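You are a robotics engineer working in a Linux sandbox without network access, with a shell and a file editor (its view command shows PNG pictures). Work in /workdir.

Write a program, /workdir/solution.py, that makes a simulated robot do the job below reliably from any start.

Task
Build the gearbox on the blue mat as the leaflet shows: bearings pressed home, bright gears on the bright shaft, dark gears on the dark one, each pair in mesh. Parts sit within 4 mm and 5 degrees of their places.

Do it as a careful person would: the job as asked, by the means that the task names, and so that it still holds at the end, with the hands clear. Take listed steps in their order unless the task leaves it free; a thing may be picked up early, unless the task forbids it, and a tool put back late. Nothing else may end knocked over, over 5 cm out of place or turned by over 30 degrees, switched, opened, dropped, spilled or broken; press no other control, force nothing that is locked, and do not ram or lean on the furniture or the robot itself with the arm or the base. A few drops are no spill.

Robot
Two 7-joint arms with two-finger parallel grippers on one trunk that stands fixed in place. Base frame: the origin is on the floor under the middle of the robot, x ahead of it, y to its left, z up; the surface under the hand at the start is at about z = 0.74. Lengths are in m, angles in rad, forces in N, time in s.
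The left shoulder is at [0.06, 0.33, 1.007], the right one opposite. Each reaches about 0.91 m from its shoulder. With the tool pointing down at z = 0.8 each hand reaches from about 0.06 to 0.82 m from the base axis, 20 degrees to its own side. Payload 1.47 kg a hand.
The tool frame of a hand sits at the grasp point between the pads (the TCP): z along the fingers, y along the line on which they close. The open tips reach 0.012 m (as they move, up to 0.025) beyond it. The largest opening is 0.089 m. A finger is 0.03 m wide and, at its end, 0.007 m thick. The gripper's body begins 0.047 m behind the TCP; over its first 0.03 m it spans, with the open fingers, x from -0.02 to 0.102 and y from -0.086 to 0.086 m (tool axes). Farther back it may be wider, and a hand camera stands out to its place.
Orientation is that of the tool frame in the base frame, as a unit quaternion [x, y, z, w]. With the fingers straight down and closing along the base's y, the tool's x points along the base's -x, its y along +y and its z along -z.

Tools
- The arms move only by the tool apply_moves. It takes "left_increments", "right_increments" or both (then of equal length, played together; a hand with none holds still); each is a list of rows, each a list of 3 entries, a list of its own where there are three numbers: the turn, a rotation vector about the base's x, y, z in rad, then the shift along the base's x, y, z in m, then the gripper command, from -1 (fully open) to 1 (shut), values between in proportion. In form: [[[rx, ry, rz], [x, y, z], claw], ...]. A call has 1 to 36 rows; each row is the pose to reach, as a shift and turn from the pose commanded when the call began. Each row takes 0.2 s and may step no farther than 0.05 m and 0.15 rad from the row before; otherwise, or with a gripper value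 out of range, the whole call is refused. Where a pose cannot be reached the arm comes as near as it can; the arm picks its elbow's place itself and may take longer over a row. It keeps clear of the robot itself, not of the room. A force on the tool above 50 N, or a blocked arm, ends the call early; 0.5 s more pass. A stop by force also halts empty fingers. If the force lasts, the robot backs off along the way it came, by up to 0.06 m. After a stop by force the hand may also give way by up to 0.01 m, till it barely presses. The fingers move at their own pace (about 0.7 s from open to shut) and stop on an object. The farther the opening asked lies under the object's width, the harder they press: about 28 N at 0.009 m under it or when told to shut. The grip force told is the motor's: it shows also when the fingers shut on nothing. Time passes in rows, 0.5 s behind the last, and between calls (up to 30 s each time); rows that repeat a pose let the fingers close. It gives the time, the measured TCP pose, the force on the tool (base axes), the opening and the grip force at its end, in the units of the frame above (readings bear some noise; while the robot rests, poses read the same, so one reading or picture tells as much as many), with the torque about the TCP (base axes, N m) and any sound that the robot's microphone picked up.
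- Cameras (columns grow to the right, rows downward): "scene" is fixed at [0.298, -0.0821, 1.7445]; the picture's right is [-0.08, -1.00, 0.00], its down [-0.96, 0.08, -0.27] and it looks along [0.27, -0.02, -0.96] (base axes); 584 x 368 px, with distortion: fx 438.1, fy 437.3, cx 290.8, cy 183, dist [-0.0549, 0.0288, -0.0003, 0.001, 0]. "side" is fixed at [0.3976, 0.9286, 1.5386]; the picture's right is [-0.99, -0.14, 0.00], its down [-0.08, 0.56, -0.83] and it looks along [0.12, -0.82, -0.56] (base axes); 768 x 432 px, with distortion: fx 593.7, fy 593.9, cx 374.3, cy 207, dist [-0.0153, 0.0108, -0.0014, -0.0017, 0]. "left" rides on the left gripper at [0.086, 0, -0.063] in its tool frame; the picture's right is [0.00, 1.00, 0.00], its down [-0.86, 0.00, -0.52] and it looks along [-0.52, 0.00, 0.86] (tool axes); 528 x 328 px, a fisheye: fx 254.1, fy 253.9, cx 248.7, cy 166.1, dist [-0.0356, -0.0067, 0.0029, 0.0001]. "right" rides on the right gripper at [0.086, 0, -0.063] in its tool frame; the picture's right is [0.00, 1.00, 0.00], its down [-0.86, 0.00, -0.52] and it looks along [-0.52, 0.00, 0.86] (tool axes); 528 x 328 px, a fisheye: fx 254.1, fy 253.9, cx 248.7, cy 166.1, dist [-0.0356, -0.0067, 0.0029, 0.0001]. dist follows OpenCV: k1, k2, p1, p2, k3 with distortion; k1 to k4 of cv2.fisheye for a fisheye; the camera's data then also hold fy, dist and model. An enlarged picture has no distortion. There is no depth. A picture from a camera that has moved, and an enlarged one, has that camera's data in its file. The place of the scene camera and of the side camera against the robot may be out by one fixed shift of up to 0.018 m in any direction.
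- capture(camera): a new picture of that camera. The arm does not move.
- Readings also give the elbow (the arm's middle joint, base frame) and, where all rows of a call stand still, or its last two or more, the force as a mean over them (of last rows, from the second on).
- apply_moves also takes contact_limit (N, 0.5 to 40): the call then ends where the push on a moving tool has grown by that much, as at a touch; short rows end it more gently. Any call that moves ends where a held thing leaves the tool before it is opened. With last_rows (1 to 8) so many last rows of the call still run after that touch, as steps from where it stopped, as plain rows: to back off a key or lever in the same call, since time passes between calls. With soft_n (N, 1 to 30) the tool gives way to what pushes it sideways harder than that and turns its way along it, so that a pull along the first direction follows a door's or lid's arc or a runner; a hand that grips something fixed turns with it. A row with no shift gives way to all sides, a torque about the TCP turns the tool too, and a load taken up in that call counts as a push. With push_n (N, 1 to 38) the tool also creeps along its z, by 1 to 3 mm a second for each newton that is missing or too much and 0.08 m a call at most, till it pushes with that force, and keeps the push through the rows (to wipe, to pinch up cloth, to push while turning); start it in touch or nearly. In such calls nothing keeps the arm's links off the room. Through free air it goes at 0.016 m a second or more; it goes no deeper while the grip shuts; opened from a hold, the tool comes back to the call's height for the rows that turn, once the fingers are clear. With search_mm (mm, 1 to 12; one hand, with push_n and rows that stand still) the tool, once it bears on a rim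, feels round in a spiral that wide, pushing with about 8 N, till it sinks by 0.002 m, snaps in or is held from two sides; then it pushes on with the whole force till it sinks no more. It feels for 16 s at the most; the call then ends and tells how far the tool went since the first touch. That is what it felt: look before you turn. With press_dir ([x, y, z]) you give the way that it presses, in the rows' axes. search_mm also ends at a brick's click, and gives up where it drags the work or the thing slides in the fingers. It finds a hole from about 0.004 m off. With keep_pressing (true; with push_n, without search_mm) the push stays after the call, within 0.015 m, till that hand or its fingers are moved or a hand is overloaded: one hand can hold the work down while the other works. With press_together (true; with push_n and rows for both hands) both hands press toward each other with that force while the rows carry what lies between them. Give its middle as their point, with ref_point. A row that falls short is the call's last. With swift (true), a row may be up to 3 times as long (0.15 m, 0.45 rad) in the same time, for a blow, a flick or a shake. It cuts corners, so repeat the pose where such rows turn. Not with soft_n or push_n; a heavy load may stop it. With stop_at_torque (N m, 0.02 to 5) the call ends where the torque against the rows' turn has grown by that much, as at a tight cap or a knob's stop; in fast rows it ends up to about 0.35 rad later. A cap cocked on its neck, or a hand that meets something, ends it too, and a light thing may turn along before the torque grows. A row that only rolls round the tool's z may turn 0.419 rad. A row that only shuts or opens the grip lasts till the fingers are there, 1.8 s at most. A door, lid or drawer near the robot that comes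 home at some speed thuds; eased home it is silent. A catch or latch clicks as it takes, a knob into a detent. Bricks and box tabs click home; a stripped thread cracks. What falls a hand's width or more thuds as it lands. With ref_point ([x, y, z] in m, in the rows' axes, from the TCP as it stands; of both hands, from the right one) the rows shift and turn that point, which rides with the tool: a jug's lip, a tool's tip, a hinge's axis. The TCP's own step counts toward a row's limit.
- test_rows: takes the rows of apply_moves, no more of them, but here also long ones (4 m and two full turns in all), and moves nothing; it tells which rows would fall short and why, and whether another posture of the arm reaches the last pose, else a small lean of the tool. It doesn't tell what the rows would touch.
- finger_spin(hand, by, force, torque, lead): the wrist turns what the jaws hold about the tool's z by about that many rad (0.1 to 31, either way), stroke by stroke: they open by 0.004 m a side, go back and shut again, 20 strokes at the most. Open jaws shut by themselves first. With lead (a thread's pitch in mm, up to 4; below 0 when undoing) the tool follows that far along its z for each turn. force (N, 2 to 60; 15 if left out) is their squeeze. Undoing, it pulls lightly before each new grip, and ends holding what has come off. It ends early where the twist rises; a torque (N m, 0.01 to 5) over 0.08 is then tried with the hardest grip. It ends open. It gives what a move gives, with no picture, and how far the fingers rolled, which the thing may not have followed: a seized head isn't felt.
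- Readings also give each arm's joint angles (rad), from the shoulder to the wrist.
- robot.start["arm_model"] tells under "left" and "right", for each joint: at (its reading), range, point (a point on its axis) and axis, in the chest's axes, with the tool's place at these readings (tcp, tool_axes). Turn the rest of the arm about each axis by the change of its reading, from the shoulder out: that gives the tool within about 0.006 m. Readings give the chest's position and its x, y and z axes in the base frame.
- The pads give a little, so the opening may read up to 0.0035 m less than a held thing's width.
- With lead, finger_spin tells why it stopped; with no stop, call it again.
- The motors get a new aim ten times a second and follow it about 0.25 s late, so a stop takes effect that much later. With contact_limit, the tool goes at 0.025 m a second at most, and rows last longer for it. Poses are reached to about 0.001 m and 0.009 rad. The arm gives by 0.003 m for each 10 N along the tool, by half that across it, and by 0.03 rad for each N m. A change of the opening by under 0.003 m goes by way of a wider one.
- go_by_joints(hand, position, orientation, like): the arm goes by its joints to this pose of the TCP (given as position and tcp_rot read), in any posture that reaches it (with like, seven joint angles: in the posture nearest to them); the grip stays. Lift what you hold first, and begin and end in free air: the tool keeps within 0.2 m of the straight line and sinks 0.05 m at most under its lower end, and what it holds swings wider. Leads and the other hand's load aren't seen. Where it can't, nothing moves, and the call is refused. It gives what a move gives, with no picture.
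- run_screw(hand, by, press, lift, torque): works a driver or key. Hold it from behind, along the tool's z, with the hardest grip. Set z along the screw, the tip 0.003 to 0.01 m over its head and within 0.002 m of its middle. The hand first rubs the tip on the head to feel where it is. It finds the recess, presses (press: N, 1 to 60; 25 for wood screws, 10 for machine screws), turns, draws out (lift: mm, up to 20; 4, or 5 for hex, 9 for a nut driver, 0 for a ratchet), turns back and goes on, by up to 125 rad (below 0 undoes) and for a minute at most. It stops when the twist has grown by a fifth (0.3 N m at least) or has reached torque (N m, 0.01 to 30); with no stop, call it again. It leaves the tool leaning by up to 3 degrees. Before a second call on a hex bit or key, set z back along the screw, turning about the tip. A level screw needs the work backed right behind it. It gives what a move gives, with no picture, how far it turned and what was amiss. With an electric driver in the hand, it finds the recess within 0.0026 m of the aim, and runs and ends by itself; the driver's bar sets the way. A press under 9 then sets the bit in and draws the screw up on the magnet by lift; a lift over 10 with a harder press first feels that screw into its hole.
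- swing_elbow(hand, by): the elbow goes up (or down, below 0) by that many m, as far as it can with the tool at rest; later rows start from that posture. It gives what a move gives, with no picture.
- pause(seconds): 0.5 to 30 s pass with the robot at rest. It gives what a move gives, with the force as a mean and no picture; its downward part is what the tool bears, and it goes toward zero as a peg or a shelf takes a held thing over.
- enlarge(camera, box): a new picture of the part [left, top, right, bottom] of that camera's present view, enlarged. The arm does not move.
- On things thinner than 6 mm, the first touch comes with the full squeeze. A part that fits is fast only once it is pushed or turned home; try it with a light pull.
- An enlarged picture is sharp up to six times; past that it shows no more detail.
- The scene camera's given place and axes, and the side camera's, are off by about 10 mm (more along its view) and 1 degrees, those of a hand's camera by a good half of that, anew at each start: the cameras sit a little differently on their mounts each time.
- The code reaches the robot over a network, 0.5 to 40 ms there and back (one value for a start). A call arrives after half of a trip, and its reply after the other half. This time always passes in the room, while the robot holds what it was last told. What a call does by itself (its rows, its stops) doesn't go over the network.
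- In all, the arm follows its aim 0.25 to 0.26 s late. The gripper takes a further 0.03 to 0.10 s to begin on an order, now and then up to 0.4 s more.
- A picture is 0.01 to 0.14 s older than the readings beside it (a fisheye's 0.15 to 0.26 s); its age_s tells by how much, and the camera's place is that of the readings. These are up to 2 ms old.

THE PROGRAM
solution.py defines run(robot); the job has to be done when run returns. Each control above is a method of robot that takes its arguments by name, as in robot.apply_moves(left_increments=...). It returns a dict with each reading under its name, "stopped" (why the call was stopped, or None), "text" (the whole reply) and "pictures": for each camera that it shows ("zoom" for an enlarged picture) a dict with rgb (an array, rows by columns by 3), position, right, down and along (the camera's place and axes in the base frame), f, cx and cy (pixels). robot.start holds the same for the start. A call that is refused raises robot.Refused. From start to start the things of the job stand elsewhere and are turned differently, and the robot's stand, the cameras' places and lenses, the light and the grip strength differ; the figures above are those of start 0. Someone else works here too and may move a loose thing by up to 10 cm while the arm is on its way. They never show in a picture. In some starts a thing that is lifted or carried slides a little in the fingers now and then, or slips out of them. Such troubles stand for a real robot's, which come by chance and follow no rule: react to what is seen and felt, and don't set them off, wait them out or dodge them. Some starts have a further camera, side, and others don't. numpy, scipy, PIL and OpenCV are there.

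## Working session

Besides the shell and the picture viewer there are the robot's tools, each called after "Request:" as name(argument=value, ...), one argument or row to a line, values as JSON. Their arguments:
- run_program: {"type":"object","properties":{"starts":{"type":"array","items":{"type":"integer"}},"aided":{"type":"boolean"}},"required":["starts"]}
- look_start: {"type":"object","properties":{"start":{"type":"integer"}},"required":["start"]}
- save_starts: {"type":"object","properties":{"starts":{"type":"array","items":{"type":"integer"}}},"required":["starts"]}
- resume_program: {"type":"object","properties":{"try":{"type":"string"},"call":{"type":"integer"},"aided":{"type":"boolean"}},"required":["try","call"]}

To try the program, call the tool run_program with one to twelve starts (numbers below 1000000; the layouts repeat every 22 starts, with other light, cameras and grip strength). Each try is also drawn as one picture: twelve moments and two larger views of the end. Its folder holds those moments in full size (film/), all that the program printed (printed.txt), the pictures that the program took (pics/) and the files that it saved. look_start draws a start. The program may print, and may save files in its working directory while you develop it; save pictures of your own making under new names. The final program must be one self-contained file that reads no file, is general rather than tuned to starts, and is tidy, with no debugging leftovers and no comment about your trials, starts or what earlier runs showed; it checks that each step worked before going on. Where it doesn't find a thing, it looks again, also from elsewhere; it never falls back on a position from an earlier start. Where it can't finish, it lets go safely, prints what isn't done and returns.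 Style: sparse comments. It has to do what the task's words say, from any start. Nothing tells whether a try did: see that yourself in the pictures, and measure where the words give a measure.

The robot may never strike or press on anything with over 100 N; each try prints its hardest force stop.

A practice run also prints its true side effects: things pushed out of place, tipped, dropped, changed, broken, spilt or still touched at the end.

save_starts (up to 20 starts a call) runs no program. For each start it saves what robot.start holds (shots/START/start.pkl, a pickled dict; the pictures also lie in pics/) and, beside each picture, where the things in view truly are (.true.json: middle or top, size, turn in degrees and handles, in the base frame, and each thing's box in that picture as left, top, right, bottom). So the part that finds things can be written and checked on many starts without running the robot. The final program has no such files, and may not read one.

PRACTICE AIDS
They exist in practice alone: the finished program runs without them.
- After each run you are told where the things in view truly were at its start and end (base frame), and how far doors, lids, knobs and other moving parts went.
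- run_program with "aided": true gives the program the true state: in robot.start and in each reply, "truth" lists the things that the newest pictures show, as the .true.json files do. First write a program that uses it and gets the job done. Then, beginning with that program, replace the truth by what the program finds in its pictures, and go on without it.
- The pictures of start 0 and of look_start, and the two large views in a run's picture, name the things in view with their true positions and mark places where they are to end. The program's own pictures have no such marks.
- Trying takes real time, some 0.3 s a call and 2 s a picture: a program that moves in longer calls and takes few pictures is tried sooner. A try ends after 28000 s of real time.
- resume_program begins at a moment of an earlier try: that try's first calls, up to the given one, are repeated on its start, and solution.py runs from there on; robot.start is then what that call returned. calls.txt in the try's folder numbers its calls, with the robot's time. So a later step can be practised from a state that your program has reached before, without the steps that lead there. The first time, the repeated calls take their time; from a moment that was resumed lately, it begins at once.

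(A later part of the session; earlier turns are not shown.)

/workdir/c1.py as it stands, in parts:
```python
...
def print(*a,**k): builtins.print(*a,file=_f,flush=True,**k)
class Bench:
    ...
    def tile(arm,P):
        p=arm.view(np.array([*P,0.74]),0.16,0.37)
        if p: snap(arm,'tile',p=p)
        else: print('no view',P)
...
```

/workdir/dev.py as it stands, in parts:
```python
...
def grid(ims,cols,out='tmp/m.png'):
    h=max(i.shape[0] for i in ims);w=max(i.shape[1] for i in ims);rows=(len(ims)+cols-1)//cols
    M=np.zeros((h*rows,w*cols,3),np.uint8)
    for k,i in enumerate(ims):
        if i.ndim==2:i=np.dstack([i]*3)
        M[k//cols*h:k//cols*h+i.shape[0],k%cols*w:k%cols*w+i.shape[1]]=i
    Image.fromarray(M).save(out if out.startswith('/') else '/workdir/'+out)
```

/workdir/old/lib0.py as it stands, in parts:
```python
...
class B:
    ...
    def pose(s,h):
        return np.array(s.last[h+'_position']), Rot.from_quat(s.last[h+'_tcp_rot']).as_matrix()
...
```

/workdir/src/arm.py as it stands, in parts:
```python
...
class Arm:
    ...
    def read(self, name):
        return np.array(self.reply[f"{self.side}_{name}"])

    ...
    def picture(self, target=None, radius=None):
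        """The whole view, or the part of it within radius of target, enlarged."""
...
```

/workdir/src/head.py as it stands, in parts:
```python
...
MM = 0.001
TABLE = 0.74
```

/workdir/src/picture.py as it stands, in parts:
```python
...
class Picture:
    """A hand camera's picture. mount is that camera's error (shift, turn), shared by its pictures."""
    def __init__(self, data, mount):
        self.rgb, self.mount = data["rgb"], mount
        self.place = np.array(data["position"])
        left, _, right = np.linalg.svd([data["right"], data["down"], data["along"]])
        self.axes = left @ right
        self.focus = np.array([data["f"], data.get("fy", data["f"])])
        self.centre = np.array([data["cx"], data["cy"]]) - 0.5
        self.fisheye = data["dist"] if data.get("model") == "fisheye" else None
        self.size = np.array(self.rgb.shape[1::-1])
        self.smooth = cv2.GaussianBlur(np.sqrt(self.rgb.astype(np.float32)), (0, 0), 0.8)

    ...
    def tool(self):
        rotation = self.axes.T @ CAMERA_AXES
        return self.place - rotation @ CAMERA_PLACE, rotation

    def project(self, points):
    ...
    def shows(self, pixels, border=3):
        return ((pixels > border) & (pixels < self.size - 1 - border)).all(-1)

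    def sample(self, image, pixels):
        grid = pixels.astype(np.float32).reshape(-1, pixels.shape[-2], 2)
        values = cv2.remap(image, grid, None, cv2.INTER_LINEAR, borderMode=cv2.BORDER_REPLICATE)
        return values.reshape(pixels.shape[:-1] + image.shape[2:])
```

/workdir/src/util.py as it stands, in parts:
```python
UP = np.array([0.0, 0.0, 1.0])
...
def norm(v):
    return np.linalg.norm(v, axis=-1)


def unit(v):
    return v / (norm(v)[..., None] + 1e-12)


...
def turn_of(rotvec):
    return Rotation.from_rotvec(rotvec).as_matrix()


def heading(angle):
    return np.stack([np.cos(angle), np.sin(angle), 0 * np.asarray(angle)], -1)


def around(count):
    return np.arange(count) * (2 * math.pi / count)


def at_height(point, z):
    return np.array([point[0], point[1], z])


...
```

Request:
run_program(
  starts=[0,1,9,14,15,29],
  aided=true,
)

```text
start 0: the program ran to its end; ended at 84 s after 62 calls; force stops 0; side effects: none; picture: runs/016_start0/film.png
truly, at the start (base frame, m): long bright shaft middle [0.724, -0.315, 0.796], turned -92.0 degrees; dark shaft middle [0.722, -0.361, 0.791], turned -92.0 degrees; short yellow-plated spindle middle [0.824, -0.385, 0.771], turned -159.0 degrees; shift drum middle [0.421, -0.263, 0.782], turned 140.0 degrees; bronze thrust collar middle [0.656, -0.006, 0.744], turned 32.0 degrees; bronze thrust collar middle [0.435, -0.187, 0.744], turned -73.0 degrees; hollow dowel middle [0.505, -0.277, 0.75], turned 101.0 degrees; bright red-ringed gear middle [0.511, -0.155, 0.746], turned 157.0 degrees; dark red-ringed gear middle [0.576, 0.212, 0.746], turned 47.0 degrees; bright yellow-ringed gear middle [0.444, 0.063, 0.746], turned 79.0 degrees; dark yellow-ringed gear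 middle [0.765, 0.156, 0.746], turned 63.0 degrees; bright green-ringed gear middle [0.552, 0.11, 0.746], turned 88.0 degrees; dark green-ringed gear middle [0.722, 0.039, 0.746], turned -107.0 degrees; bright blue-ringed gear middle [0.483, 0.196, 0.746], turned 162.0 degrees; dark blue-ringed gear middle [0.571, 0.016, 0.746], turned -3.0 degrees; white-ringed kick pinion middle [0.356, -0.061, 0.746], turned 1.0 degrees
truly, at the end (base frame, m): long bright shaft middle [0.724, -0.315, 0.796], turned -92.0 degrees; dark shaft middle [0.722, -0.361, 0.791], turned -92.0 degrees; short yellow-plated spindle middle [0.824, -0.385, 0.771], turned -159.0 degrees; shift drum middle [0.421, -0.263, 0.782], turned 140.0 degrees; bronze thrust collar middle [0.656, -0.006, 0.744], turned 32.0 degrees; bronze thrust collar middle [0.435, -0.187, 0.744], turned -73.0 degrees; hollow dowel middle [0.505, -0.277, 0.75], turned 101.0 degrees; bright red-ringed gear middle [0.511, -0.155, 0.746], turned 157.0 degrees; dark red-ringed gear middle [0.576, 0.212, 0.746], turned 47.0 degrees; bright yellow-ringed gear middle [0.444, 0.063, 0.746], turned 79.0 degrees; dark yellow-ringed gear middle [0.765, 0.156, 0.746], turned 63.0 degrees; bright green-ringed gear middle [0.552, 0.11, 0.746], turned 88.0 degrees; dark green-ringed gear middle [0.722, 0.039, 0.746], turned -107.0 degrees; bright blue-ringed gear middle [0.483, 0.196, 0.746], turned 162.0 degrees; dark blue-ringed gear middle [0.571, 0.016, 0.746], turned -3.0 degrees; white-ringed kick pinion middle [0.356, -0.061, 0.746], turned 1.0 degrees

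start 1: the program ran to its end; ended at 64 s after 43 calls; force stops 0; side effects: none; picture: runs/016_start1/film.png
truly, at the start (base frame, m): long bright shaft middle [0.716, -0.333, 0.796], turned -97.0 degrees; dark shaft middle [0.71, -0.378, 0.791], turned -97.0 degrees; short yellow-plated spindle middle [0.655, -0.412, 0.781], turned -178.0 degrees; shift drum middle [0.482, -0.377, 0.782], turned -75.0 degrees; bronze thrust collar middle [0.522, -0.323, 0.744], turned -173.0 degrees; bronze thrust collar middle [0.702, -0.238, 0.744], turned -39.0 degrees; hollow dowel middle [0.436, -0.266, 0.75], turned 107.0 degrees; bright red-ringed gear middle [0.619, 0.03, 0.746], turned 168.0 degrees; dark red-ringed gear middle [0.638, 0.141, 0.746], turned -94.0 degrees; bright yellow-ringed gear middle [0.42, 0.069, 0.746], turned 17.0 degrees; dark yellow-ringed gear middle [0.685, 0.051, 0.746], turned 175.0 degrees; bright green-ringed gear middle [0.732, 0.228, 0.746], turned -85.0 degrees; dark green-ringed gear middle [0.451, -0.17, 0.746], turned 72.0 degrees; bright blue-ringed gear middle [0.404, -0.007, 0.746], turned -12.0 degrees; dark blue-ringed gear middle [0.543, 0.075, 0.746], turned -87.0 degrees; white-ringed kick pinion middle [0.885, 0.173, 0.746], turned 24.0 degrees
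truly, at the end (base frame, m): long bright shaft middle [0.716, -0.333, 0.796], turned -97.0 degrees; dark shaft middle [0.71, -0.378, 0.791], turned -97.0 degrees; short yellow-plated spindle middle [0.655, -0.412, 0.781], turned -178.0 degrees; shift drum middle [0.482, -0.377, 0.782], turned -75.0 degrees; bronze thrust collar middle [0.522, -0.323, 0.744], turned -173.0 degrees; hollow dowel middle [0.634, -0.25, 0.75], turned -42.0 degrees; bronze thrust collar middle [0.702, -0.238, 0.744], turned -39.0 degrees; hollow dowel middle [0.436, -0.266, 0.75], turned 107.0 degrees; bright red-ringed gear middle [0.619, 0.03, 0.746], turned 168.0 degrees; dark red-ringed gear middle [0.638, 0.141, 0.746], turned -94.0 degrees; bright yellow-ringed gear middle [0.42, 0.069, 0.746], turned 17.0 degrees; dark yellow-ringed gear middle [0.685, 0.051, 0.746], turned 175.0 degrees; bright green-ringed gear middle [0.732, 0.228, 0.746], turned -85.0 degrees; dark green-ringed gear middle [0.451, -0.17, 0.746], turned 72.0 degrees; bright blue-ringed gear middle [0.404, -0.007, 0.746], turned -12.0 degrees; dark blue-ringed gear middle [0.543, 0.075, 0.746], turned -87.0 degrees

start 9: the program ran to its end; ended at 81 s after 62 calls; force stops 0; side effects: none; picture: runs/016_start9/film.png
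truly, at the start (base frame, m): long bright shaft middle [0.721, -0.241, 0.796], turned -86.0 degrees; dark shaft middle [0.724, -0.287, 0.791], turned -86.0 degrees; short yellow-plated spindle middle [0.43, -0.389, 0.771], turned -164.0 degrees; shift drum middle [0.478, -0.097, 0.756], turned -127.0 degrees; bronze thrust collar middle [0.801, -0.379, 0.744], turned -7.0 degrees; hollow dowel middle [0.73, -0.018, 0.75], turned 25.0 degrees; bronze thrust collar middle [0.476, -0.264, 0.744], turned -169.0 degrees; hollow dowel middle [0.471, -0.347, 0.75], turned 3.0 degrees; bright red-ringed gear middle [0.493, -0.193, 0.746], turned 64.0 degrees; dark red-ringed gear middle [0.451, 0.231, 0.746], turned 9.0 degrees; bright yellow-ringed gear middle [0.828, 0.177, 0.746], turned -6.0 degrees; dark yellow-ringed gear middle [0.588, 0.176, 0.746], turned -101.0 degrees; bright green-ringed gear middle [0.644, 0.261, 0.746], turned -96.0 degrees; dark green-ringed gear middle [0.574, -0.255, 0.746], turned 29.0 degrees; bright blue-ringed gear middle [0.413, -0.082, 0.746], turned 169.0 degrees; dark blue-ringed gear middle [0.454, 0.001, 0.746], turned 104.0 degrees
truly, at the end (base frame, m): long bright shaft middle [0.721, -0.241, 0.796], turned -86.0 degrees; dark shaft middle [0.724, -0.287, 0.791], turned -86.0 degrees; short yellow-plated spindle middle [0.43, -0.389, 0.771], turned -164.0 degrees; shift drum middle [0.478, -0.097, 0.756], turned -127.0 degrees; bronze thrust collar middle [0.801, -0.379, 0.744], turned -7.0 degrees; hollow dowel middle [0.73, -0.018, 0.75], turned 25.0 degrees; bronze thrust collar middle [0.476, -0.264, 0.744], turned -169.0 degrees; hollow dowel middle [0.471, -0.347, 0.75], turned 3.0 degrees; bright red-ringed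 gear middle [0.493, -0.193, 0.746], turned 64.0 degrees; dark red-ringed gear middle [0.451, 0.231, 0.746], turned 9.0 degrees; bright yellow-ringed gear middle [0.828, 0.177, 0.746], turned -6.0 degrees; dark yellow-ringed gear middle [0.588, 0.176, 0.746], turned -101.0 degrees; bright green-ringed gear middle [0.644, 0.261, 0.746], turned -96.0 degrees; dark green-ringed gear middle [0.574, -0.255, 0.746], turned 29.0 degrees; bright blue-ringed gear middle [0.413, -0.082, 0.746], turned 169.0 degrees; dark blue-ringed gear middle [0.454, 0.001, 0.746], turned 104.0 degrees

start 14: the program ran to its end; ended at 85 s after 63 calls; force stops 0; side effects: none; picture: runs/016_start14/film.png
truly, at the start (base frame, m): long bright shaft middle [0.703, -0.273, 0.796], turned -87.0 degrees; dark shaft middle [0.705, -0.319, 0.791], turned -87.0 degrees; short yellow-plated spindle middle [0.668, -0.422, 0.781], turned -165.0 degrees; shift drum middle [0.583, -0.267, 0.782], turned 179.0 degrees; bronze thrust collar middle [0.599, -0.336, 0.744], turned 90.0 degrees; hollow dowel middle [0.512, -0.103, 0.75], turned 18.0 degrees; bronze thrust collar middle [0.754, -0.48, 0.744], turned -113.0 degrees; hollow dowel middle [0.512, -0.242, 0.75], turned -144.0 degrees; bright red-ringed gear middle [0.697, 0.081, 0.746], turned -148.0 degrees; dark red-ringed gear middle [0.439, -0.052, 0.746], turned 115.0 degrees; bright yellow-ringed gear middle [0.717, 0.023, 0.746], turned -96.0 degrees; dark yellow-ringed gear middle [0.786, 0.23, 0.746], turned 107.0 degrees; bright green-ringed gear middle [0.559, 0.058, 0.746], turned 61.0 degrees; dark green-ringed gear middle [0.664, 0.22, 0.746], turned 78.0 degrees; bright blue-ringed gear middle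 [0.398, -0.146, 0.746], turned 153.0 degrees; dark blue-ringed gear middle [0.445, 0.124, 0.746], turned 171.0 degrees
truly, at the end (base frame, m): long bright shaft middle [0.703, -0.273, 0.796], turned -87.0 degrees; dark shaft middle [0.705, -0.319, 0.791], turned -87.0 degrees; short yellow-plated spindle middle [0.668, -0.422, 0.781], turned -165.0 degrees; shift drum middle [0.583, -0.267, 0.782], turned 179.0 degrees; bronze thrust collar middle [0.599, -0.336, 0.744], turned 90.0 degrees; hollow dowel middle [0.512, -0.103, 0.75], turned 18.0 degrees; bronze thrust collar middle [0.754, -0.48, 0.744], turned -113.0 degrees; hollow dowel middle [0.512, -0.242, 0.75], turned -144.0 degrees; bright red-ringed gear middle [0.697, 0.081, 0.746], turned -148.0 degrees; dark red-ringed gear middle [0.439, -0.052, 0.746], turned 115.0 degrees; bright yellow-ringed gear middle [0.717, 0.023, 0.746], turned -96.0 degrees; dark yellow-ringed gear middle [0.786, 0.23, 0.746], turned 107.0 degrees; bright green-ringed gear middle [0.559, 0.058, 0.746], turned 61.0 degrees; dark green-ringed gear middle [0.664, 0.22, 0.746], turned 78.0 degrees; bright blue-ringed gear middle [0.398, -0.146, 0.746], turned 153.0 degrees; dark blue-ringed gear middle [0.445, 0.124, 0.746], turned 171.0 degrees

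start 15: the program ran to its end; ended at 65 s after 43 calls; force stops 0; side effects: none; picture: runs/016_start15/film.png
truly, at the start (base frame, m): long bright shaft middle [0.788, -0.205, 0.796], turned -90.0 degrees; dark shaft middle [0.787, -0.251, 0.791], turned -90.0 degrees; short yellow-plated spindle middle [0.756, -0.427, 0.771], turned -117.0 degrees; shift drum middle [0.627, -0.314, 0.782], turned 60.0 degrees; bronze thrust collar middle [0.509, -0.119, 0.744], turned 63.0 degrees; hollow dowel middle [0.68, -0.269, 0.75], turned 85.0 degrees; bronze thrust collar middle [0.584, -0.195, 0.744], turned 69.0 degrees; bright red-ringed gear middle [0.574, -0.06, 0.746], turned 69.0 degrees; dark red-ringed gear middle [0.439, 0.207, 0.746], turned -73.0 degrees; bright yellow-ringed gear middle [0.463, 0.101, 0.746], turned 143.0 degrees; dark yellow-ringed gear middle [0.585, 0.201, 0.746], turned 29.0 degrees; bright green-ringed gear middle [0.736, 0.254, 0.746], turned 60.0 degrees; dark green-ringed gear middle [0.689, 0.054, 0.746], turned -175.0 degrees; bright blue-ringed gear middle [0.569, 0.109, 0.746], turned 81.0 degrees; dark blue-ringed gear middle [0.747, 0.17, 0.746], turned 29.0 degrees; white-ringed kick pinion middle [0.478, 0.017, 0.746], turned 143.0 degrees
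truly, at the end (base frame, m): long bright shaft middle [0.788, -0.205, 0.796], turned -90.0 degrees; dark shaft middle [0.787, -0.251, 0.791], turned -90.0 degrees; short yellow-plated spindle middle [0.756, -0.427, 0.771], turned -117.0 degrees; shift drum middle [0.627, -0.314, 0.782], turned 60.0 degrees; bronze thrust collar middle [0.509, -0.119, 0.744], turned 63.0 degrees; hollow dowel middle [0.68, -0.269, 0.75], turned 85.0 degrees; bronze thrust collar middle [0.584, -0.195, 0.744], turned 69.0 degrees; hollow dowel middle [0.692, -0.219, 0.75], turned -135.0 degrees; bright red-ringed gear middle [0.574, -0.06, 0.746], turned 69.0 degrees; dark red-ringed gear middle [0.439, 0.207, 0.746], turned -73.0 degrees; bright yellow-ringed gear middle [0.463, 0.101, 0.746], turned 143.0 degrees; dark yellow-ringed gear middle [0.585, 0.201, 0.746], turned 29.0 degrees; bright green-ringed gear middle [0.736, 0.254, 0.746], turned 60.0 degrees; dark green-ringed gear middle [0.689, 0.054, 0.746], turned -175.0 degrees; bright blue-ringed gear middle [0.569, 0.109, 0.746], turned 81.0 degrees; dark blue-ringed gear middle [0.747, 0.17, 0.746], turned 29.0 degrees

start 29: the program ran to its end; ended at 64 s after 43 calls; force stops 0; side effects: none; picture: runs/016_start29/film.png
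truly, at the start (base frame, m): long bright shaft middle [0.721, -0.239, 0.796], turned -88.0 degrees; dark shaft middle [0.723, -0.285, 0.791], turned -88.0 degrees; short yellow-plated spindle middle [0.476, -0.324, 0.771], turned -77.0 degrees; shift drum middle [0.706, -0.45, 0.782], turned 137.0 degrees; bronze thrust collar middle [0.515, -0.204, 0.744], turned 132.0 degrees; hollow dowel middle [0.553, -0.423, 0.75], turned 173.0 degrees; bronze thrust collar middle [0.471, -0.247, 0.744], turned 102.0 degrees; hollow dowel middle [0.591, -0.205, 0.75], turned 70.0 degrees; bright red-ringed gear middle [0.748, 0.196, 0.746], turned 102.0 degrees; dark red-ringed gear middle [0.403, 0.085, 0.746], turned -90.0 degrees; bright yellow-ringed gear middle [0.428, 0.195, 0.746], turned 41.0 degrees; dark yellow-ringed gear middle [0.572, 0.151, 0.746], turned -170.0 degrees; bright green-ringed gear middle [0.726, 0.278, 0.746], turned 28.0 degrees; dark green-ringed gear middle [0.466, -0.028, 0.746], turned 45.0 degrees; bright blue-ringed gear middle [0.668, 0.141, 0.746], turned -149.0 degrees; dark blue-ringed gear middle [0.586, 0.078, 0.746], turned -123.0 degrees
truly, at the end (base frame, m): long bright shaft middle [0.721, -0.239, 0.796], turned -88.0 degrees; dark shaft middle [0.723, -0.285, 0.791], turned -88.0 degrees; short yellow-plated spindle middle [0.476, -0.324, 0.771], turned -77.0 degrees; shift drum middle [0.706, -0.45, 0.782], turned 137.0 degrees; bronze thrust collar middle [0.515, -0.204, 0.744], turned 132.0 degrees; hollow dowel middle [0.553, -0.423, 0.75], turned 173.0 degrees; bronze thrust collar middle [0.471, -0.247, 0.744], turned 102.0 degrees; hollow dowel middle [0.591, -0.205, 0.75], turned 70.0 degrees; bright red-ringed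 gear middle [0.748, 0.196, 0.746], turned 102.0 degrees; dark red-ringed gear middle [0.403, 0.085, 0.746], turned -90.0 degrees; bright yellow-ringed gear middle [0.428, 0.195, 0.746], turned 41.0 degrees; dark yellow-ringed gear middle [0.572, 0.151, 0.746], turned -170.0 degrees; bright green-ringed gear middle [0.726, 0.278, 0.746], turned 28.0 degrees; dark green-ringed gear middle [0.466, -0.028, 0.746], turned 45.0 degrees; bright blue-ringed gear middle [0.668, 0.141, 0.746], turned -149.0 degrees; dark blue-ringed gear middle [0.586, 0.078, 0.746], turned -123.0 degrees
```

```bash
cd /workdir; cut -c1-160 runs/016_start0/log.txt; tail -qn1 runs/016_start*/log.txt | cut -c1-40
```

```text
over 10.9 7 cam-cmd [-0.06  0.84  0.56] read-cmd [0.  0.2 0.4] [1.2 1.3 0.5] [-0.37 -0.2   0.51  1.8   0.06  1.42 -2.73] 254.1
over 13.2 10 cam-cmd [-0.34  0.83  0.19] read-cmd [ 0.4  0.  -0.5] [-2.1 -2.5 -0.1] [ 0.72  0.33  0.02  1.2  -0.06  1.53 -2.6 ] 254.1
case 19.7 16 cam-cmd [-0.3   0.18  0.01] read-cmd [ 0.22 -0.33  0.1 ] [-0.8  5.3 -0.1] [ 0.39  0.47 -0.05  1.44  0.02  1.24  2.19] 440.6
case 22.3 18 cam-cmd [-0.24  0.42  0.2 ] read-cmd [-0.46 -0.38 -0.54] [-2.   0.2 -1.1] [ 0.21  0.67 -0.    1.04  0.19  1.6   0.84] 492.4
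case 25.0 21 cam-cmd [0.16 0.57 0.54] read-cmd [ 0.13 -0.47  0.32] [1.2 2.  3.5] [ 0.06  0.1   0.18  2.08  0.16  0.75 -0.62] 422.1
case 27.3 25 cam-cmd [0.01 0.84 0.62] read-cmd [-0.07  0.14  0.3 ] [2.  3.2 3.7] [ 0.26  0.44  0.03  1.49 -0.01  1.22 -1.77] 440.6
tile 30.1 28 cam-cmd [-0.18  1.08  0.15] read-cmd [ 0.07  0.51 -0.07] [2.7 1.8 4.5] [-0.38 -0.43  0.21  2.26  0.09  1.31 -2.18] 492.4
tile 35.4 33 cam-cmd [-0.46  0.14 -0.62] read-cmd [-0.03 -0.19 -1.17] [-1.8 -0.1  3.2] [-2.27 -0.65  1.78  1.48  0.63  1.52 -2.44] 492.4
tile 37.5 36 cam-cmd [-0.62  0.47 -0.03] read-cmd [-0.14 -0.39  0.37] [-0.1  2.6  3.1] [-2.21 -0.31  2.2   1.92  0.06  0.58 -2.72] 492.4
tile 41.0 39 cam-cmd [-0.46  0.93 -0.53] read-cmd [ 0.09 -0.27 -1.07] [-0.1 -0.4 -1. ] [-2.52 -0.89  2.26  0.71  0.65  1.72 -2.66] 492.4
tile 44.7 44 cam-cmd [-0.52  0.53 -0.35] read-cmd [-0.51  0.13 -0.47] [-2.  -3.2 -2.1] [-0.19 -0.35  0.61  2.14  0.2   1.3  -2.41] 492.4
tile 47.0 46 cam-cmd [-0.59  0.04  0.25] read-cmd [-0.11 -0.07  0.23] [-2.   0.6  3.1] [ 0.9   0.34  0.04  1.42 -0.01  1.39 -1.82] 492.4
tile 48.8 49 cam-cmd [-0.8   0.42 -0.04] read-cmd [-0.1  -0.28 -0.19] [ 3.9  1.5 -3.3] [ 0.89  0.76 -0.03  0.84 -0.22  1.47 -1.86] 492.4
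tile 50.4 52 cam-cmd [-0.29  0.02 -0.14] read-cmd [-0.19 -0.6  -0.13] [ 3.2 -1.3  1.7] [ 0.92  0.73 -0.29  1.11 -0.17  0.94 -2.33] 492.4
nudge 55.3 56 cam-cmd [-0.44  0.29  0.42] read-cmd [-0.4 -0.2  0. ] [0.  1.4 0.6] [ 0.67  0.37 -0.42  1.64  0.16  1.16  0.36] 254.1
nudge 56.3 58 cam-cmd [0.06 0.18 0.43] read-cmd [ 0.1 -0.3  0. ] [0.1 1.5 0.7] [ 0.67  0.38 -0.42  1.64  0.16  1.16  0.36] 254.1
nudge 57.4 60 cam-cmd [-0.44  0.17  0.52] read-cmd [-0.4 -0.3  0. ] [0.1 1.4 0.8] [ 0.67  0.37 -0.42  1.64  0.16  1.16  0.36] 254.1
nudge 58.5 62 cam-cmd [-0.44 -0.33  0.52] read-cmd [-0.4 -0.9  0. ] [0.1 1.4 0.8] [ 0.67  0.37 -0.42  1.64  0.16  1.16  0.36] 254.1
nudge 59.5 64 cam-cmd [-0.42  0.5   0.3 ] read-cmd [-0.4  0.1  0. ] [0.3 1.1 0.7] [ 0.67  0.38 -0.41  1.64  0.16  1.16  0.36] 254.1
nudge 60.6 66 cam-cmd [-0.14  0.31 -0.07] read-cmd [-0.1 -0.2 -0.5] [0.4 1.4 0.6] [ 0.67  0.38 -0.41  1.64  0.16  1.15  0.36] 254.1
nudge 61.8 68 cam-cmd [-0.33 -0.    0.41] read-cmd [-0.4 -0.3 -0.3] [0.1 1.3 0.5] [ 0.67  0.38 -0.41  1.65  0.16  1.14  0.36] 254.1
nudge 63.1 71 cam-cmd [ 0.17 -0.48  0.12] read-cmd [-0.1 -1.3 -0.2] [0.2 1.4 0.4] [ 0.66  0.41 -0.4   1.7   0.18  1.07  0.35] 254.1
nudge 64.3 73 cam-cmd [-0.24  0.1  -0.17] read-cmd [-0.2 -0.3  0.2] [0.1 1.5 0.5] [ 0.66  0.38 -0.4   1.65  0.16  1.14  0.36] 254.1
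case 70.7 79 cam-cmd [ 0.58 -0.75 -0.18] read-cmd [ 0.15 -0.06 -0.66] [ 2.9  1.6 -4. ] [ 0.49  0.86  0.32  0.78 -0.24  1.54 -1.25] 481.3
case 75.8 84 cam-cmd [ 0.39 -0.2   0.31] read-cmd [-0.31 -0.26 -0.17] [2.7 2.3 1.6] [0.47 0.73 0.09 1.   0.19 1.38 1.68] 481.3
case 82.0 89 cam-cmd [ 0.65  0.22 -0.42] read-cmd [ 0.46  0.49 -0.27] [-2.1  0.7  0.8] [ 0.76  0.42 -0.09  1.54 -0.04  0.94 -2.84] 481.3
tile 83.9 91 cam-cmd [ 0.55 -0.28 -0.43] read-cmd [-0.04  0.39 -0.33] [-2.5  3.6 -2.8] [ 0.65  0.39 -0.26  1.62 -0.36  0.82 -2.12] 492.4
tile 83.9 91 cam-cmd [ 0.55 -0.28 -0.43]
tile 63.4 71 cam-cmd [-1.03  1.22 -0.23]
tile 84.5 89 cam-cmd [-0.07 -1.05 -0.19]
tile 64.4 68 cam-cmd [ 0.79 -0.72 -0.25]
tile 64.1 68 cam-cmd [-0.68  0.23 -0.3 ]
tile 80.8 88 cam-cmd [-0.55 -1.24 -0.22]
```

```bash
cd /workdir
python - <<'E'
from dev import *
L=pickle.load(open('runs/016_start15/log.pkl','rb'))
ims=[cv2.resize(e['rgb'],(396,246),interpolation=cv2.INTER_AREA) for e in L[:2]]
ims=[np.vstack([ims[0][:198],ims[1][:198]])]+[cv2.resize(e['rgb'],(396,396),interpolation=cv2.INTER_AREA) for e in L[3:14]]
grid(ims,4)
E
```

```text
(no output)
```

View /workdir/tmp/m.png

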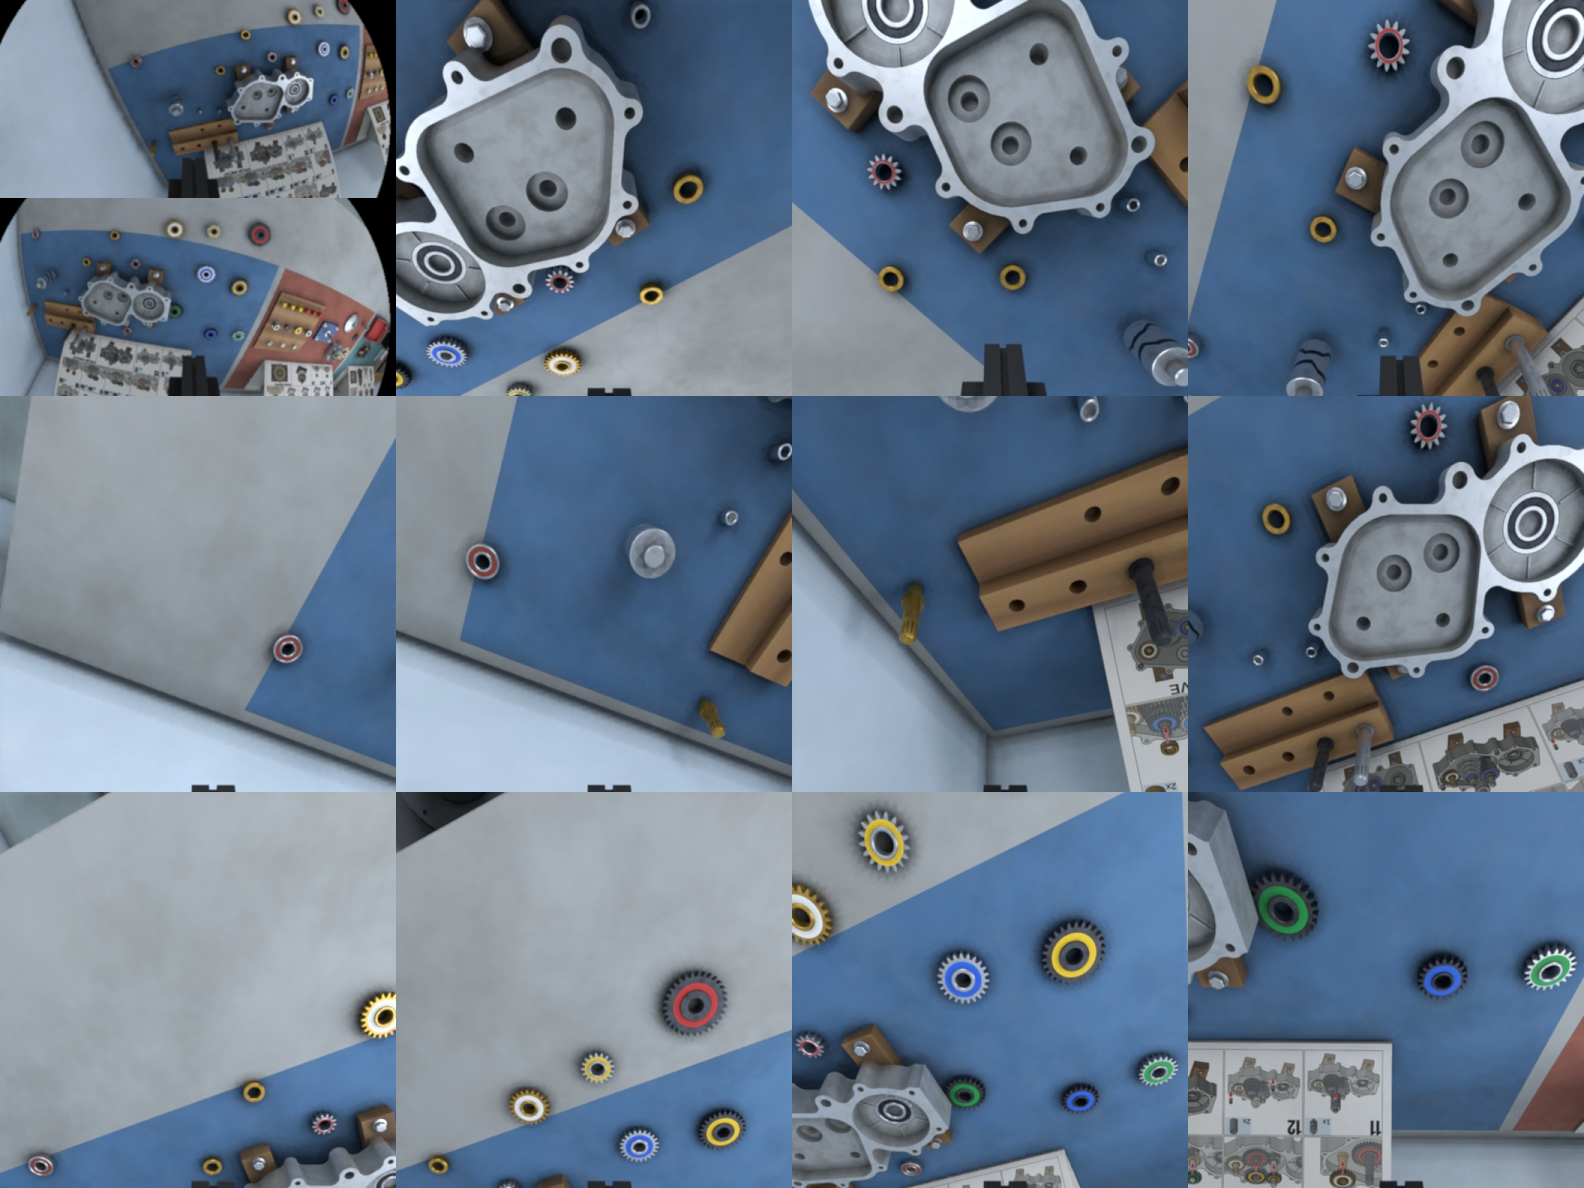

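```bash
cd /workdir && cat >> src/picture.py <<'E'

    def normals(self, points, tangents):
        pixels = self.project(points)
        along = unit(self.project(points + 1e-4 * tangents) - pixels)
        return pixels, along[..., ::-1] * [1, -1]

    def nearest_edges(self, points, tangents, reach):
        """For each point the strongest edge within reach (pixels) across its tangent, and its normal."""
        pixels, normals = self.normals(points, tangents)
        steps = np.arange(-reach - 1, reach + 1.1, 0.5)
        strip = self.sample(self.smooth, pixels[:, None] + steps[:, None] * normals[:, None])
        slope = norm(ndimage.gaussian_filter1d(strip, 1.2, axis=1, order=1, mode="nearest"))
        peaks = (slope[:, 1:-1] > slope[:, :-2]) & (slope[:, 1:-1] >= slope[:, 2:])
        best = (peaks * slope[:, 1:-1] / (1 + (steps[1:-1] / reach * 2) ** 2)).argmax(1)
        before, top, after = (slope[np.arange(len(best)), best + i] for i in range(3))
        offsets = steps[best + 1] + 0.25 * (before - after) / np.minimum(before - 2 * top + after, -1e-9)
        found = peaks.any(1) & (top > 0.03) & self.shows(pixels, reach + 2)
        return pixels + offsets[:, None] * normals, normals, found

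    def edge_support(self, points, tangents):
        """For each point, from -1 to 1: how well the picture has an edge there along its tangent."""
        pixels, normals = self.normals(points, tangents)
        if self.field is None:
            self.field = edge_field(self.smooth)
        field = self.sample(self.field, pixels)
        return (field * doubled(normals)).sum(-1)

    def plan(self, corner, shape, step, z):
        """The picture laid on the level z: rows along x, columns along y. Also where it is valid."""
        cells = np.moveaxis(np.indices(shape), 0, -1) * step + corner[:2]
        pixels = self.project(np.dstack([cells, np.full(shape, z)]))
        return self.sample(self.smooth, pixels), self.shows(pixels)


def doubled(directions):
    x, y = directions[..., 0], directions[..., 1]
    return np.stack([x * x - y * y, 2 * x * y], -1)


def edge_field(image):
    """Edge directions as doubled angles, saturating at weak contrast."""
    dx, dy = (cv2.Sobel(image, cv2.CV_32F, *order, scale=1 / 8) for order in ((1, 0), (0, 1)))
    xx, yy, xy = ((a * b) @ np.ones(3, np.float32) for a, b in ((dx, dx), (dy, dy), (dx, dy)))
    return np.dstack([xx - yy, 2 * xy]) / (xx + yy + 0.2 ** 2)[..., None]


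def match(field, points, tangents, step):
    """Mean edge support of a flat outline, for its origin at each cell of a plan's edge field."""
    cells = np.round(points[:, :2] / step).astype(int)
    half = abs(cells).max()
    kernel = np.zeros((2 * half + 1, 2 * half + 1, 2), np.float32)
    np.add.at(kernel, tuple((cells + half).T), doubled(tangents[:, :2] * [1, -1]) / len(points))
    return sum(cv2.filter2D(field[..., i], -1, kernel[..., i], borderType=cv2.BORDER_CONSTANT) for i in range(2))


def circle(centre, radius, count=32):
    angles = around(count)
    return centre + radius * heading(angles), heading(angles + math.pi / 2)


def segment(begin, end, count):
    return np.linspace(begin, end, count + 2)[1:-1], np.tile(unit(np.subtract(end, begin)), (count, 1))


def joined(pieces):
    return tuple(np.concatenate(column) for column in zip(*pieces))


def fit_edges(pictures, outline, guess, spread, reaches):
    """Adjusts values so that outline(values, picture) -> points, tangents lies on the pictures' edges."""
    values = guess
    for reach in reaches:
        edges = [picture.nearest_edges(*outline(values, picture), reach) for picture in pictures]

        def misfit(trial):
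            gaps = [((picture.project(outline(trial, picture)[0]) - pixels) * normals).sum(1)[found]
                    for picture, (pixels, normals, found) in zip(pictures, edges)]
            return np.concatenate([softened(np.concatenate(gaps) / (0.15 * reach)), (trial - guess) / spread])

        values = least_squares(misfit, values, x_scale=spread, max_nfev=8).x
    return values


def softened(residuals):
    return np.sign(residuals) * np.sqrt(np.log1p(residuals ** 2))
E
sed -i 's/        self.smooth = cv2.GaussianBlur(np.sqrt(self.rgb.astype(np.float32)), (0, 0), 0.8)/&\n        self.field = None/' src/picture.py
python - <<'E'
import numpy as np
A=np.array([603.64,-129.58]);a=np.radians(0.17)
R=np.array([[np.cos(a),np.sin(a)],[-np.sin(a),np.cos(a)]])
for n,P in dict(B=[(603.76,-169.32)],drum=[(653.78,-144.48)],sp=[(631.27,-208.40)],dow=[(562.49,-105.59),(659.14,-229.89)],bolt=[(636.35,-21.24),(582.33,-21.42),(658.53,-63.21),(560.38,-63.5),(669.75,-115.26),(682.01,-179.43),(616.03,-242.01),(571.78,-211.95),(552.51,-157.8)]).items():
    print(n,[tuple(np.round(R@(np.array(p)-A),2).tolist()) for p in P])
E
```

```text
B [(0.0, -39.74)]
drum [(50.1, -15.05)]
sp [(27.4, -78.9)]
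dow [(-41.08, 24.11), (55.2, -100.47)]
bolt [(33.03, 108.24), (-20.99, 108.22), (55.09, 66.21), (-43.06, 66.21), (66.15, 14.12), (78.22, -50.08), (12.06, -112.47), (-32.1, -82.28), (-51.21, -28.07)]
```

```bash
cd /workdir && cat > src/case.py <<'E'
# The case in mm: origin on the bright shaft's axis, the dark shaft toward -y, heights over the table.
RIM, FLOOR = 54, 38
BRIGHT_SEAT, DARK_SEAT, DRUM_HOLE, SPINDLE_HOLE = (0, 0), (0, -39.74), (50.1, -15.05), (27.4, -78.9)
DOWEL_HOLES = ((-41.08, 24.11), (55.2, -100.47))
BOLT_HOLES = ((33.03, 108.24), (-20.99, 108.22), (55.09, 66.21), (-43.06, 66.21), (66.15, 14.12), (78.22, -50.08),
              (12.06, -112.47), (-32.1, -82.28), (-51.21, -28.07))
CRANK = (5.9, 68.3)
CHAMBER = np.array([(*BRIGHT_SEAT, 26.5), (*DARK_SEAT, 42), (*SPINDLE_HOLE, 28), (*DRUM_HOLE, 23)])
RIM_HOLES = [(*hole, 5.05) for hole in DOWEL_HOLES] + [(*hole, 2.84) for hole in BOLT_HOLES]


def rim_holes():
    return [circle(np.array([x, y, 0]) * MM, radius * MM, 24) for x, y, radius in RIM_HOLES]


def rim_outline():
    outward = heading(around(360))
    widest = CHAMBER[(outward[:, :2] @ CHAMBER[:, :2].T + CHAMBER[:, 2]).argmax(1)]
    corners = (widest * [1, 1, 0] + widest[:, 2:] * outward) * MM
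    corners = np.concatenate([corners, corners[:1]])
    length = np.concatenate([[0], np.cumsum(norm(np.diff(corners, axis=0)))])
    wall = np.stack([np.interp(np.linspace(0, length[-1], 160, endpoint=False), length, c) for c in corners.T], 1)
    crank = circle(np.array([*CRANK, 0]) * MM, 38.7 * MM, 100)
    return joined([(wall, unit(np.roll(wall, -1, 0) - np.roll(wall, 1, 0))), crank, *rim_holes()])


class Case:
    def __init__(self, pose):
        self.pose = np.array(pose)
        self.turn = turn_of(self.pose[3] * UP)

    def spot(self, place, height):
        return self.pose[:3] + self.turn @ [place[0], place[1], height - RIM] * MM

    def lay(self, points, tangents):
        return self.pose[:3] + points @ self.turn.T, tangents @ self.turn.T


def find_case(picture, middle, span, step, yaws):
    """The best fit of the rim within span of middle, and its score."""
    count = int(2 * span / step)
    corner = at_height(middle, TABLE + RIM * MM) - [span, span, 0]
    plan, valid = picture.plan(corner, (count, count), step, corner[2])
    field = cv2.GaussianBlur(edge_field(plan) * valid[..., None], (0, 0), 1.0)
    points, tangents = rim_outline()
    best = (-1, None)
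    for yaw in yaws:
        turn = turn_of(yaw * UP)
        score = match(field, points @ turn.T, tangents @ turn.T, step)
        cell = np.unravel_index(score.argmax(), score.shape)
        if score[cell] > best[0]:
            best = score[cell], Case([*(corner + np.array([*cell, 0]) * step), yaw])
    return best


def calibrate(pictures, case, case_known):
    """Fits a hand camera's mount, and the case unless it is known, to pictures of the rim's holes."""
    mount, holes = pictures[0].mount, joined(rim_holes())
    guess = np.concatenate([mount, case.pose])
    spread = np.array([0.006] * 3 + [0.012] * 3 + ([1e-5] * 4 if case_known else [0.02, 0.02, 0.002, 0.1]))
    centres = np.array(RIM_HOLES) * [MM, MM, 0]
    sights = []
    for picture in pictures:
        seen = find_case(picture, case.pose, 0.16, 0.001, case.pose[3] + np.arange(-0.07, 0.08, 0.02))[1]
        pixels = []
        for hole in rim_holes():
            points, tangents = seen.lay(*hole)
            shifts = np.moveaxis(np.mgrid[-10:11, -10:11, :1], 0, -1).reshape(-1, 1, 3) * 0.4 * MM
            support = picture.edge_support(points + shifts, tangents).mean(1)
            pixels.append(picture.project(points.mean(0) + shifts[support.argmax(), 0]))
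        sights.append((np.array(pixels), picture.shows(np.array(pixels), 12)))

    def lay(values, outline):
        mount[:] = values[:6]
        return Case(values[6:]).lay(*outline)

    def misfit(values):
        points = lay(values, (centres, centres))[0]
        gaps = [(picture.project(points) - pixels)[shown].ravel() for picture, (pixels, shown) in zip(pictures, sights)]
        return np.concatenate([*gaps, (values - guess) / spread])

    values = least_squares(misfit, guess, x_scale=spread, loss="soft_l1").x
    values = fit_edges(pictures, lambda trial, _: lay(trial, holes), values, spread, (3, 2))
    points, tangents = lay(values, holes)
    support = [picture.edge_support(points, tangents)[picture.shows(picture.project(points))] for picture in pictures]
    return Case(values[6:]), min(np.median(each) if len(each) > 72 else 0 for each in support)
E
cat > off.py <<'E'
import pickle,sys,glob,json
from PIL import Image
ns=globals()
for f in ('head','util','kin','picture','case','parts','bench','arm'):
    try: exec(compile(open(f'/workdir/src/{f}.py').read(),f'src/{f}.py','exec'),ns)
    except FileNotFoundError: pass
np.set_printoptions(precision=2,suppress=True,linewidth=200)
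from dev import grid
def load(n,run='016'):
    L=pickle.load(open(f'/workdir/runs/{run}_start{n}/log.pkl','rb')); M={'right':np.zeros(6),'left':np.zeros(6)}; out={}
    for e in L: out.setdefault((e['arm'],e['tag']),[]).append(Picture(e,M[e['arm']]))
    return out,M
def cal(n):
    P,M=load(n); c=pickle.load(open(f'/workdir/tmp/cal{n}.pkl','rb')); M['right'][:]=c[0]; M['left'][:]=c[1]; return P,Case(c[2])
def rgbplan(p,corner,shape,step,z):
    a,v=p.plan(np.array(corner),shape,step,z); return (np.clip(a**2,0,255)*v[...,None]).astype(np.uint8)
STARTS=(0,1,9,14,15,29)
E
cat > tmp/t.py <<'E'
exec(open('/workdir/off.py').read())
for n in STARTS:
    P,M=load(n); t=time.time()
    r=[find_case(p,np.array([0.62,-0.1,0]),0.45,0.002,around(90)) for p in P['right','over']]
    t1=time.time(); s,c=max(r,key=lambda a:a[0])
    c2,q=calibrate(P['right','case'],c,False); t2=time.time()
    c3,q3=calibrate(P['left','case'],c2,True)
    print(n,[(round(float(a),2),b.pose*[1e3,1e3,1e3,57.3]) for a,b in r],'\n  ',c2.pose*[1e3,1e3,1e3,57.3],round(q,2),round(q3,2),M['right']*1e3,M['left']*1e3,round(t1-t,1),round(t2-t1,1))
    pickle.dump((M['right'],M['left'],c2.pose),open(f'/workdir/tmp/cal{n}.pkl','wb'))
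    res=[]
    for p in P['right','case']+P['left','case']:
        pts,tan=c2.lay(*joined(rim_holes())); px,nr,ok=p.nearest_edges(pts,tan,2); d=((p.project(pts)-px)*nr).sum(1)[ok]; res.append(np.median(abs(d)))
    print('   res px',np.array(res))
E
python tmp/t.py
```

```text
0 [(0.52, array([ 600., -132.,  794.,    0.])), (0.5, array([ 600., -132.,  794.,    0.]))] 
   [ 603.63 -129.25  794.73   -0.37] 0.97 0.5 [  2.16  -1.27   0.18 -10.59   0.97   4.32] [  1.97  -4.33  -9.69  -1.9  -16.09  -3.46] 3.9 0.9
   res px [0.54 0.59 0.5  0.42 1.86 0.82 0.34]
1 [(0.52, array([ 598., -122.,  794.,    0.])), (0.49, array([ 600., -132.,  794.,    0.]))] 
   [ 603.68 -130.28  794.55    0.26] 0.98 0.0 [-4.75  2.1  10.87 -1.26  2.28 10.05] [ 0.8   4.75 -2.94  0.22  9.05  0.15] 3.9 0.9
   res px [0.3  0.28 0.14 0.18 2.22 0.66 0.62]
9 [(0.56, array([598., -84., 794.,   0.])), (0.55, array([600., -86., 794.,   0.]))] 
   [605.09 -79.   794.03  -0.16] 0.98 0.03 [ 3.69  2.85  1.8  -2.42  4.07  2.61] [ 3.57  6.18 -3.41  4.33  3.2  -8.42] 3.3 0.8
   res px [0.19 0.17 0.14 0.21 1.68 1.8  0.49]
14 [(0.51, array([ 596., -138.,  794.,    0.])), (0.52, array([ 598., -138.,  794.,    0.]))] 
   [ 604.23 -129.81  794.15    0.29] 0.98 0.67 [ 7.02  2.49 -1.06 -9.68  4.85 -8.1 ] [ 0.1  -3.49 -1.35  6.73 -0.2  -3.63] 4.2 1.2
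   res px [0.24 0.31 0.17 0.22 1.68 1.09 0.37]
15 [(0.49, array([658., -74., 794.,   0.])), (0.5, array([654., -78., 794.,   0.]))] 
   [654.11 -78.84 793.26  -0.24] 0.98 0.55 [-4.32 -1.88  4.5   3.21  1.47 -2.85] [ -2.36  -4.69 -11.46  -6.86  14.91   3.66] 3.9 0.9
   res px [0.46 0.33 0.31 0.38 1.61 1.65 0.83]
29 [(0.52, array([602., -88., 794.,   0.])), (0.52, array([608., -90., 794.,   0.]))] 
   [603.   -80.43 793.48   0.33] 0.97 0.03 [ 4.85 -0.5   1.9   5.47  8.81  0.01] [ -1.11  -8.81  -7.21 -12.58   3.74  -1.19] 3.6 0.9
   res px [0.48 0.48 0.36 0.26 1.46 1.96 0.37]
```

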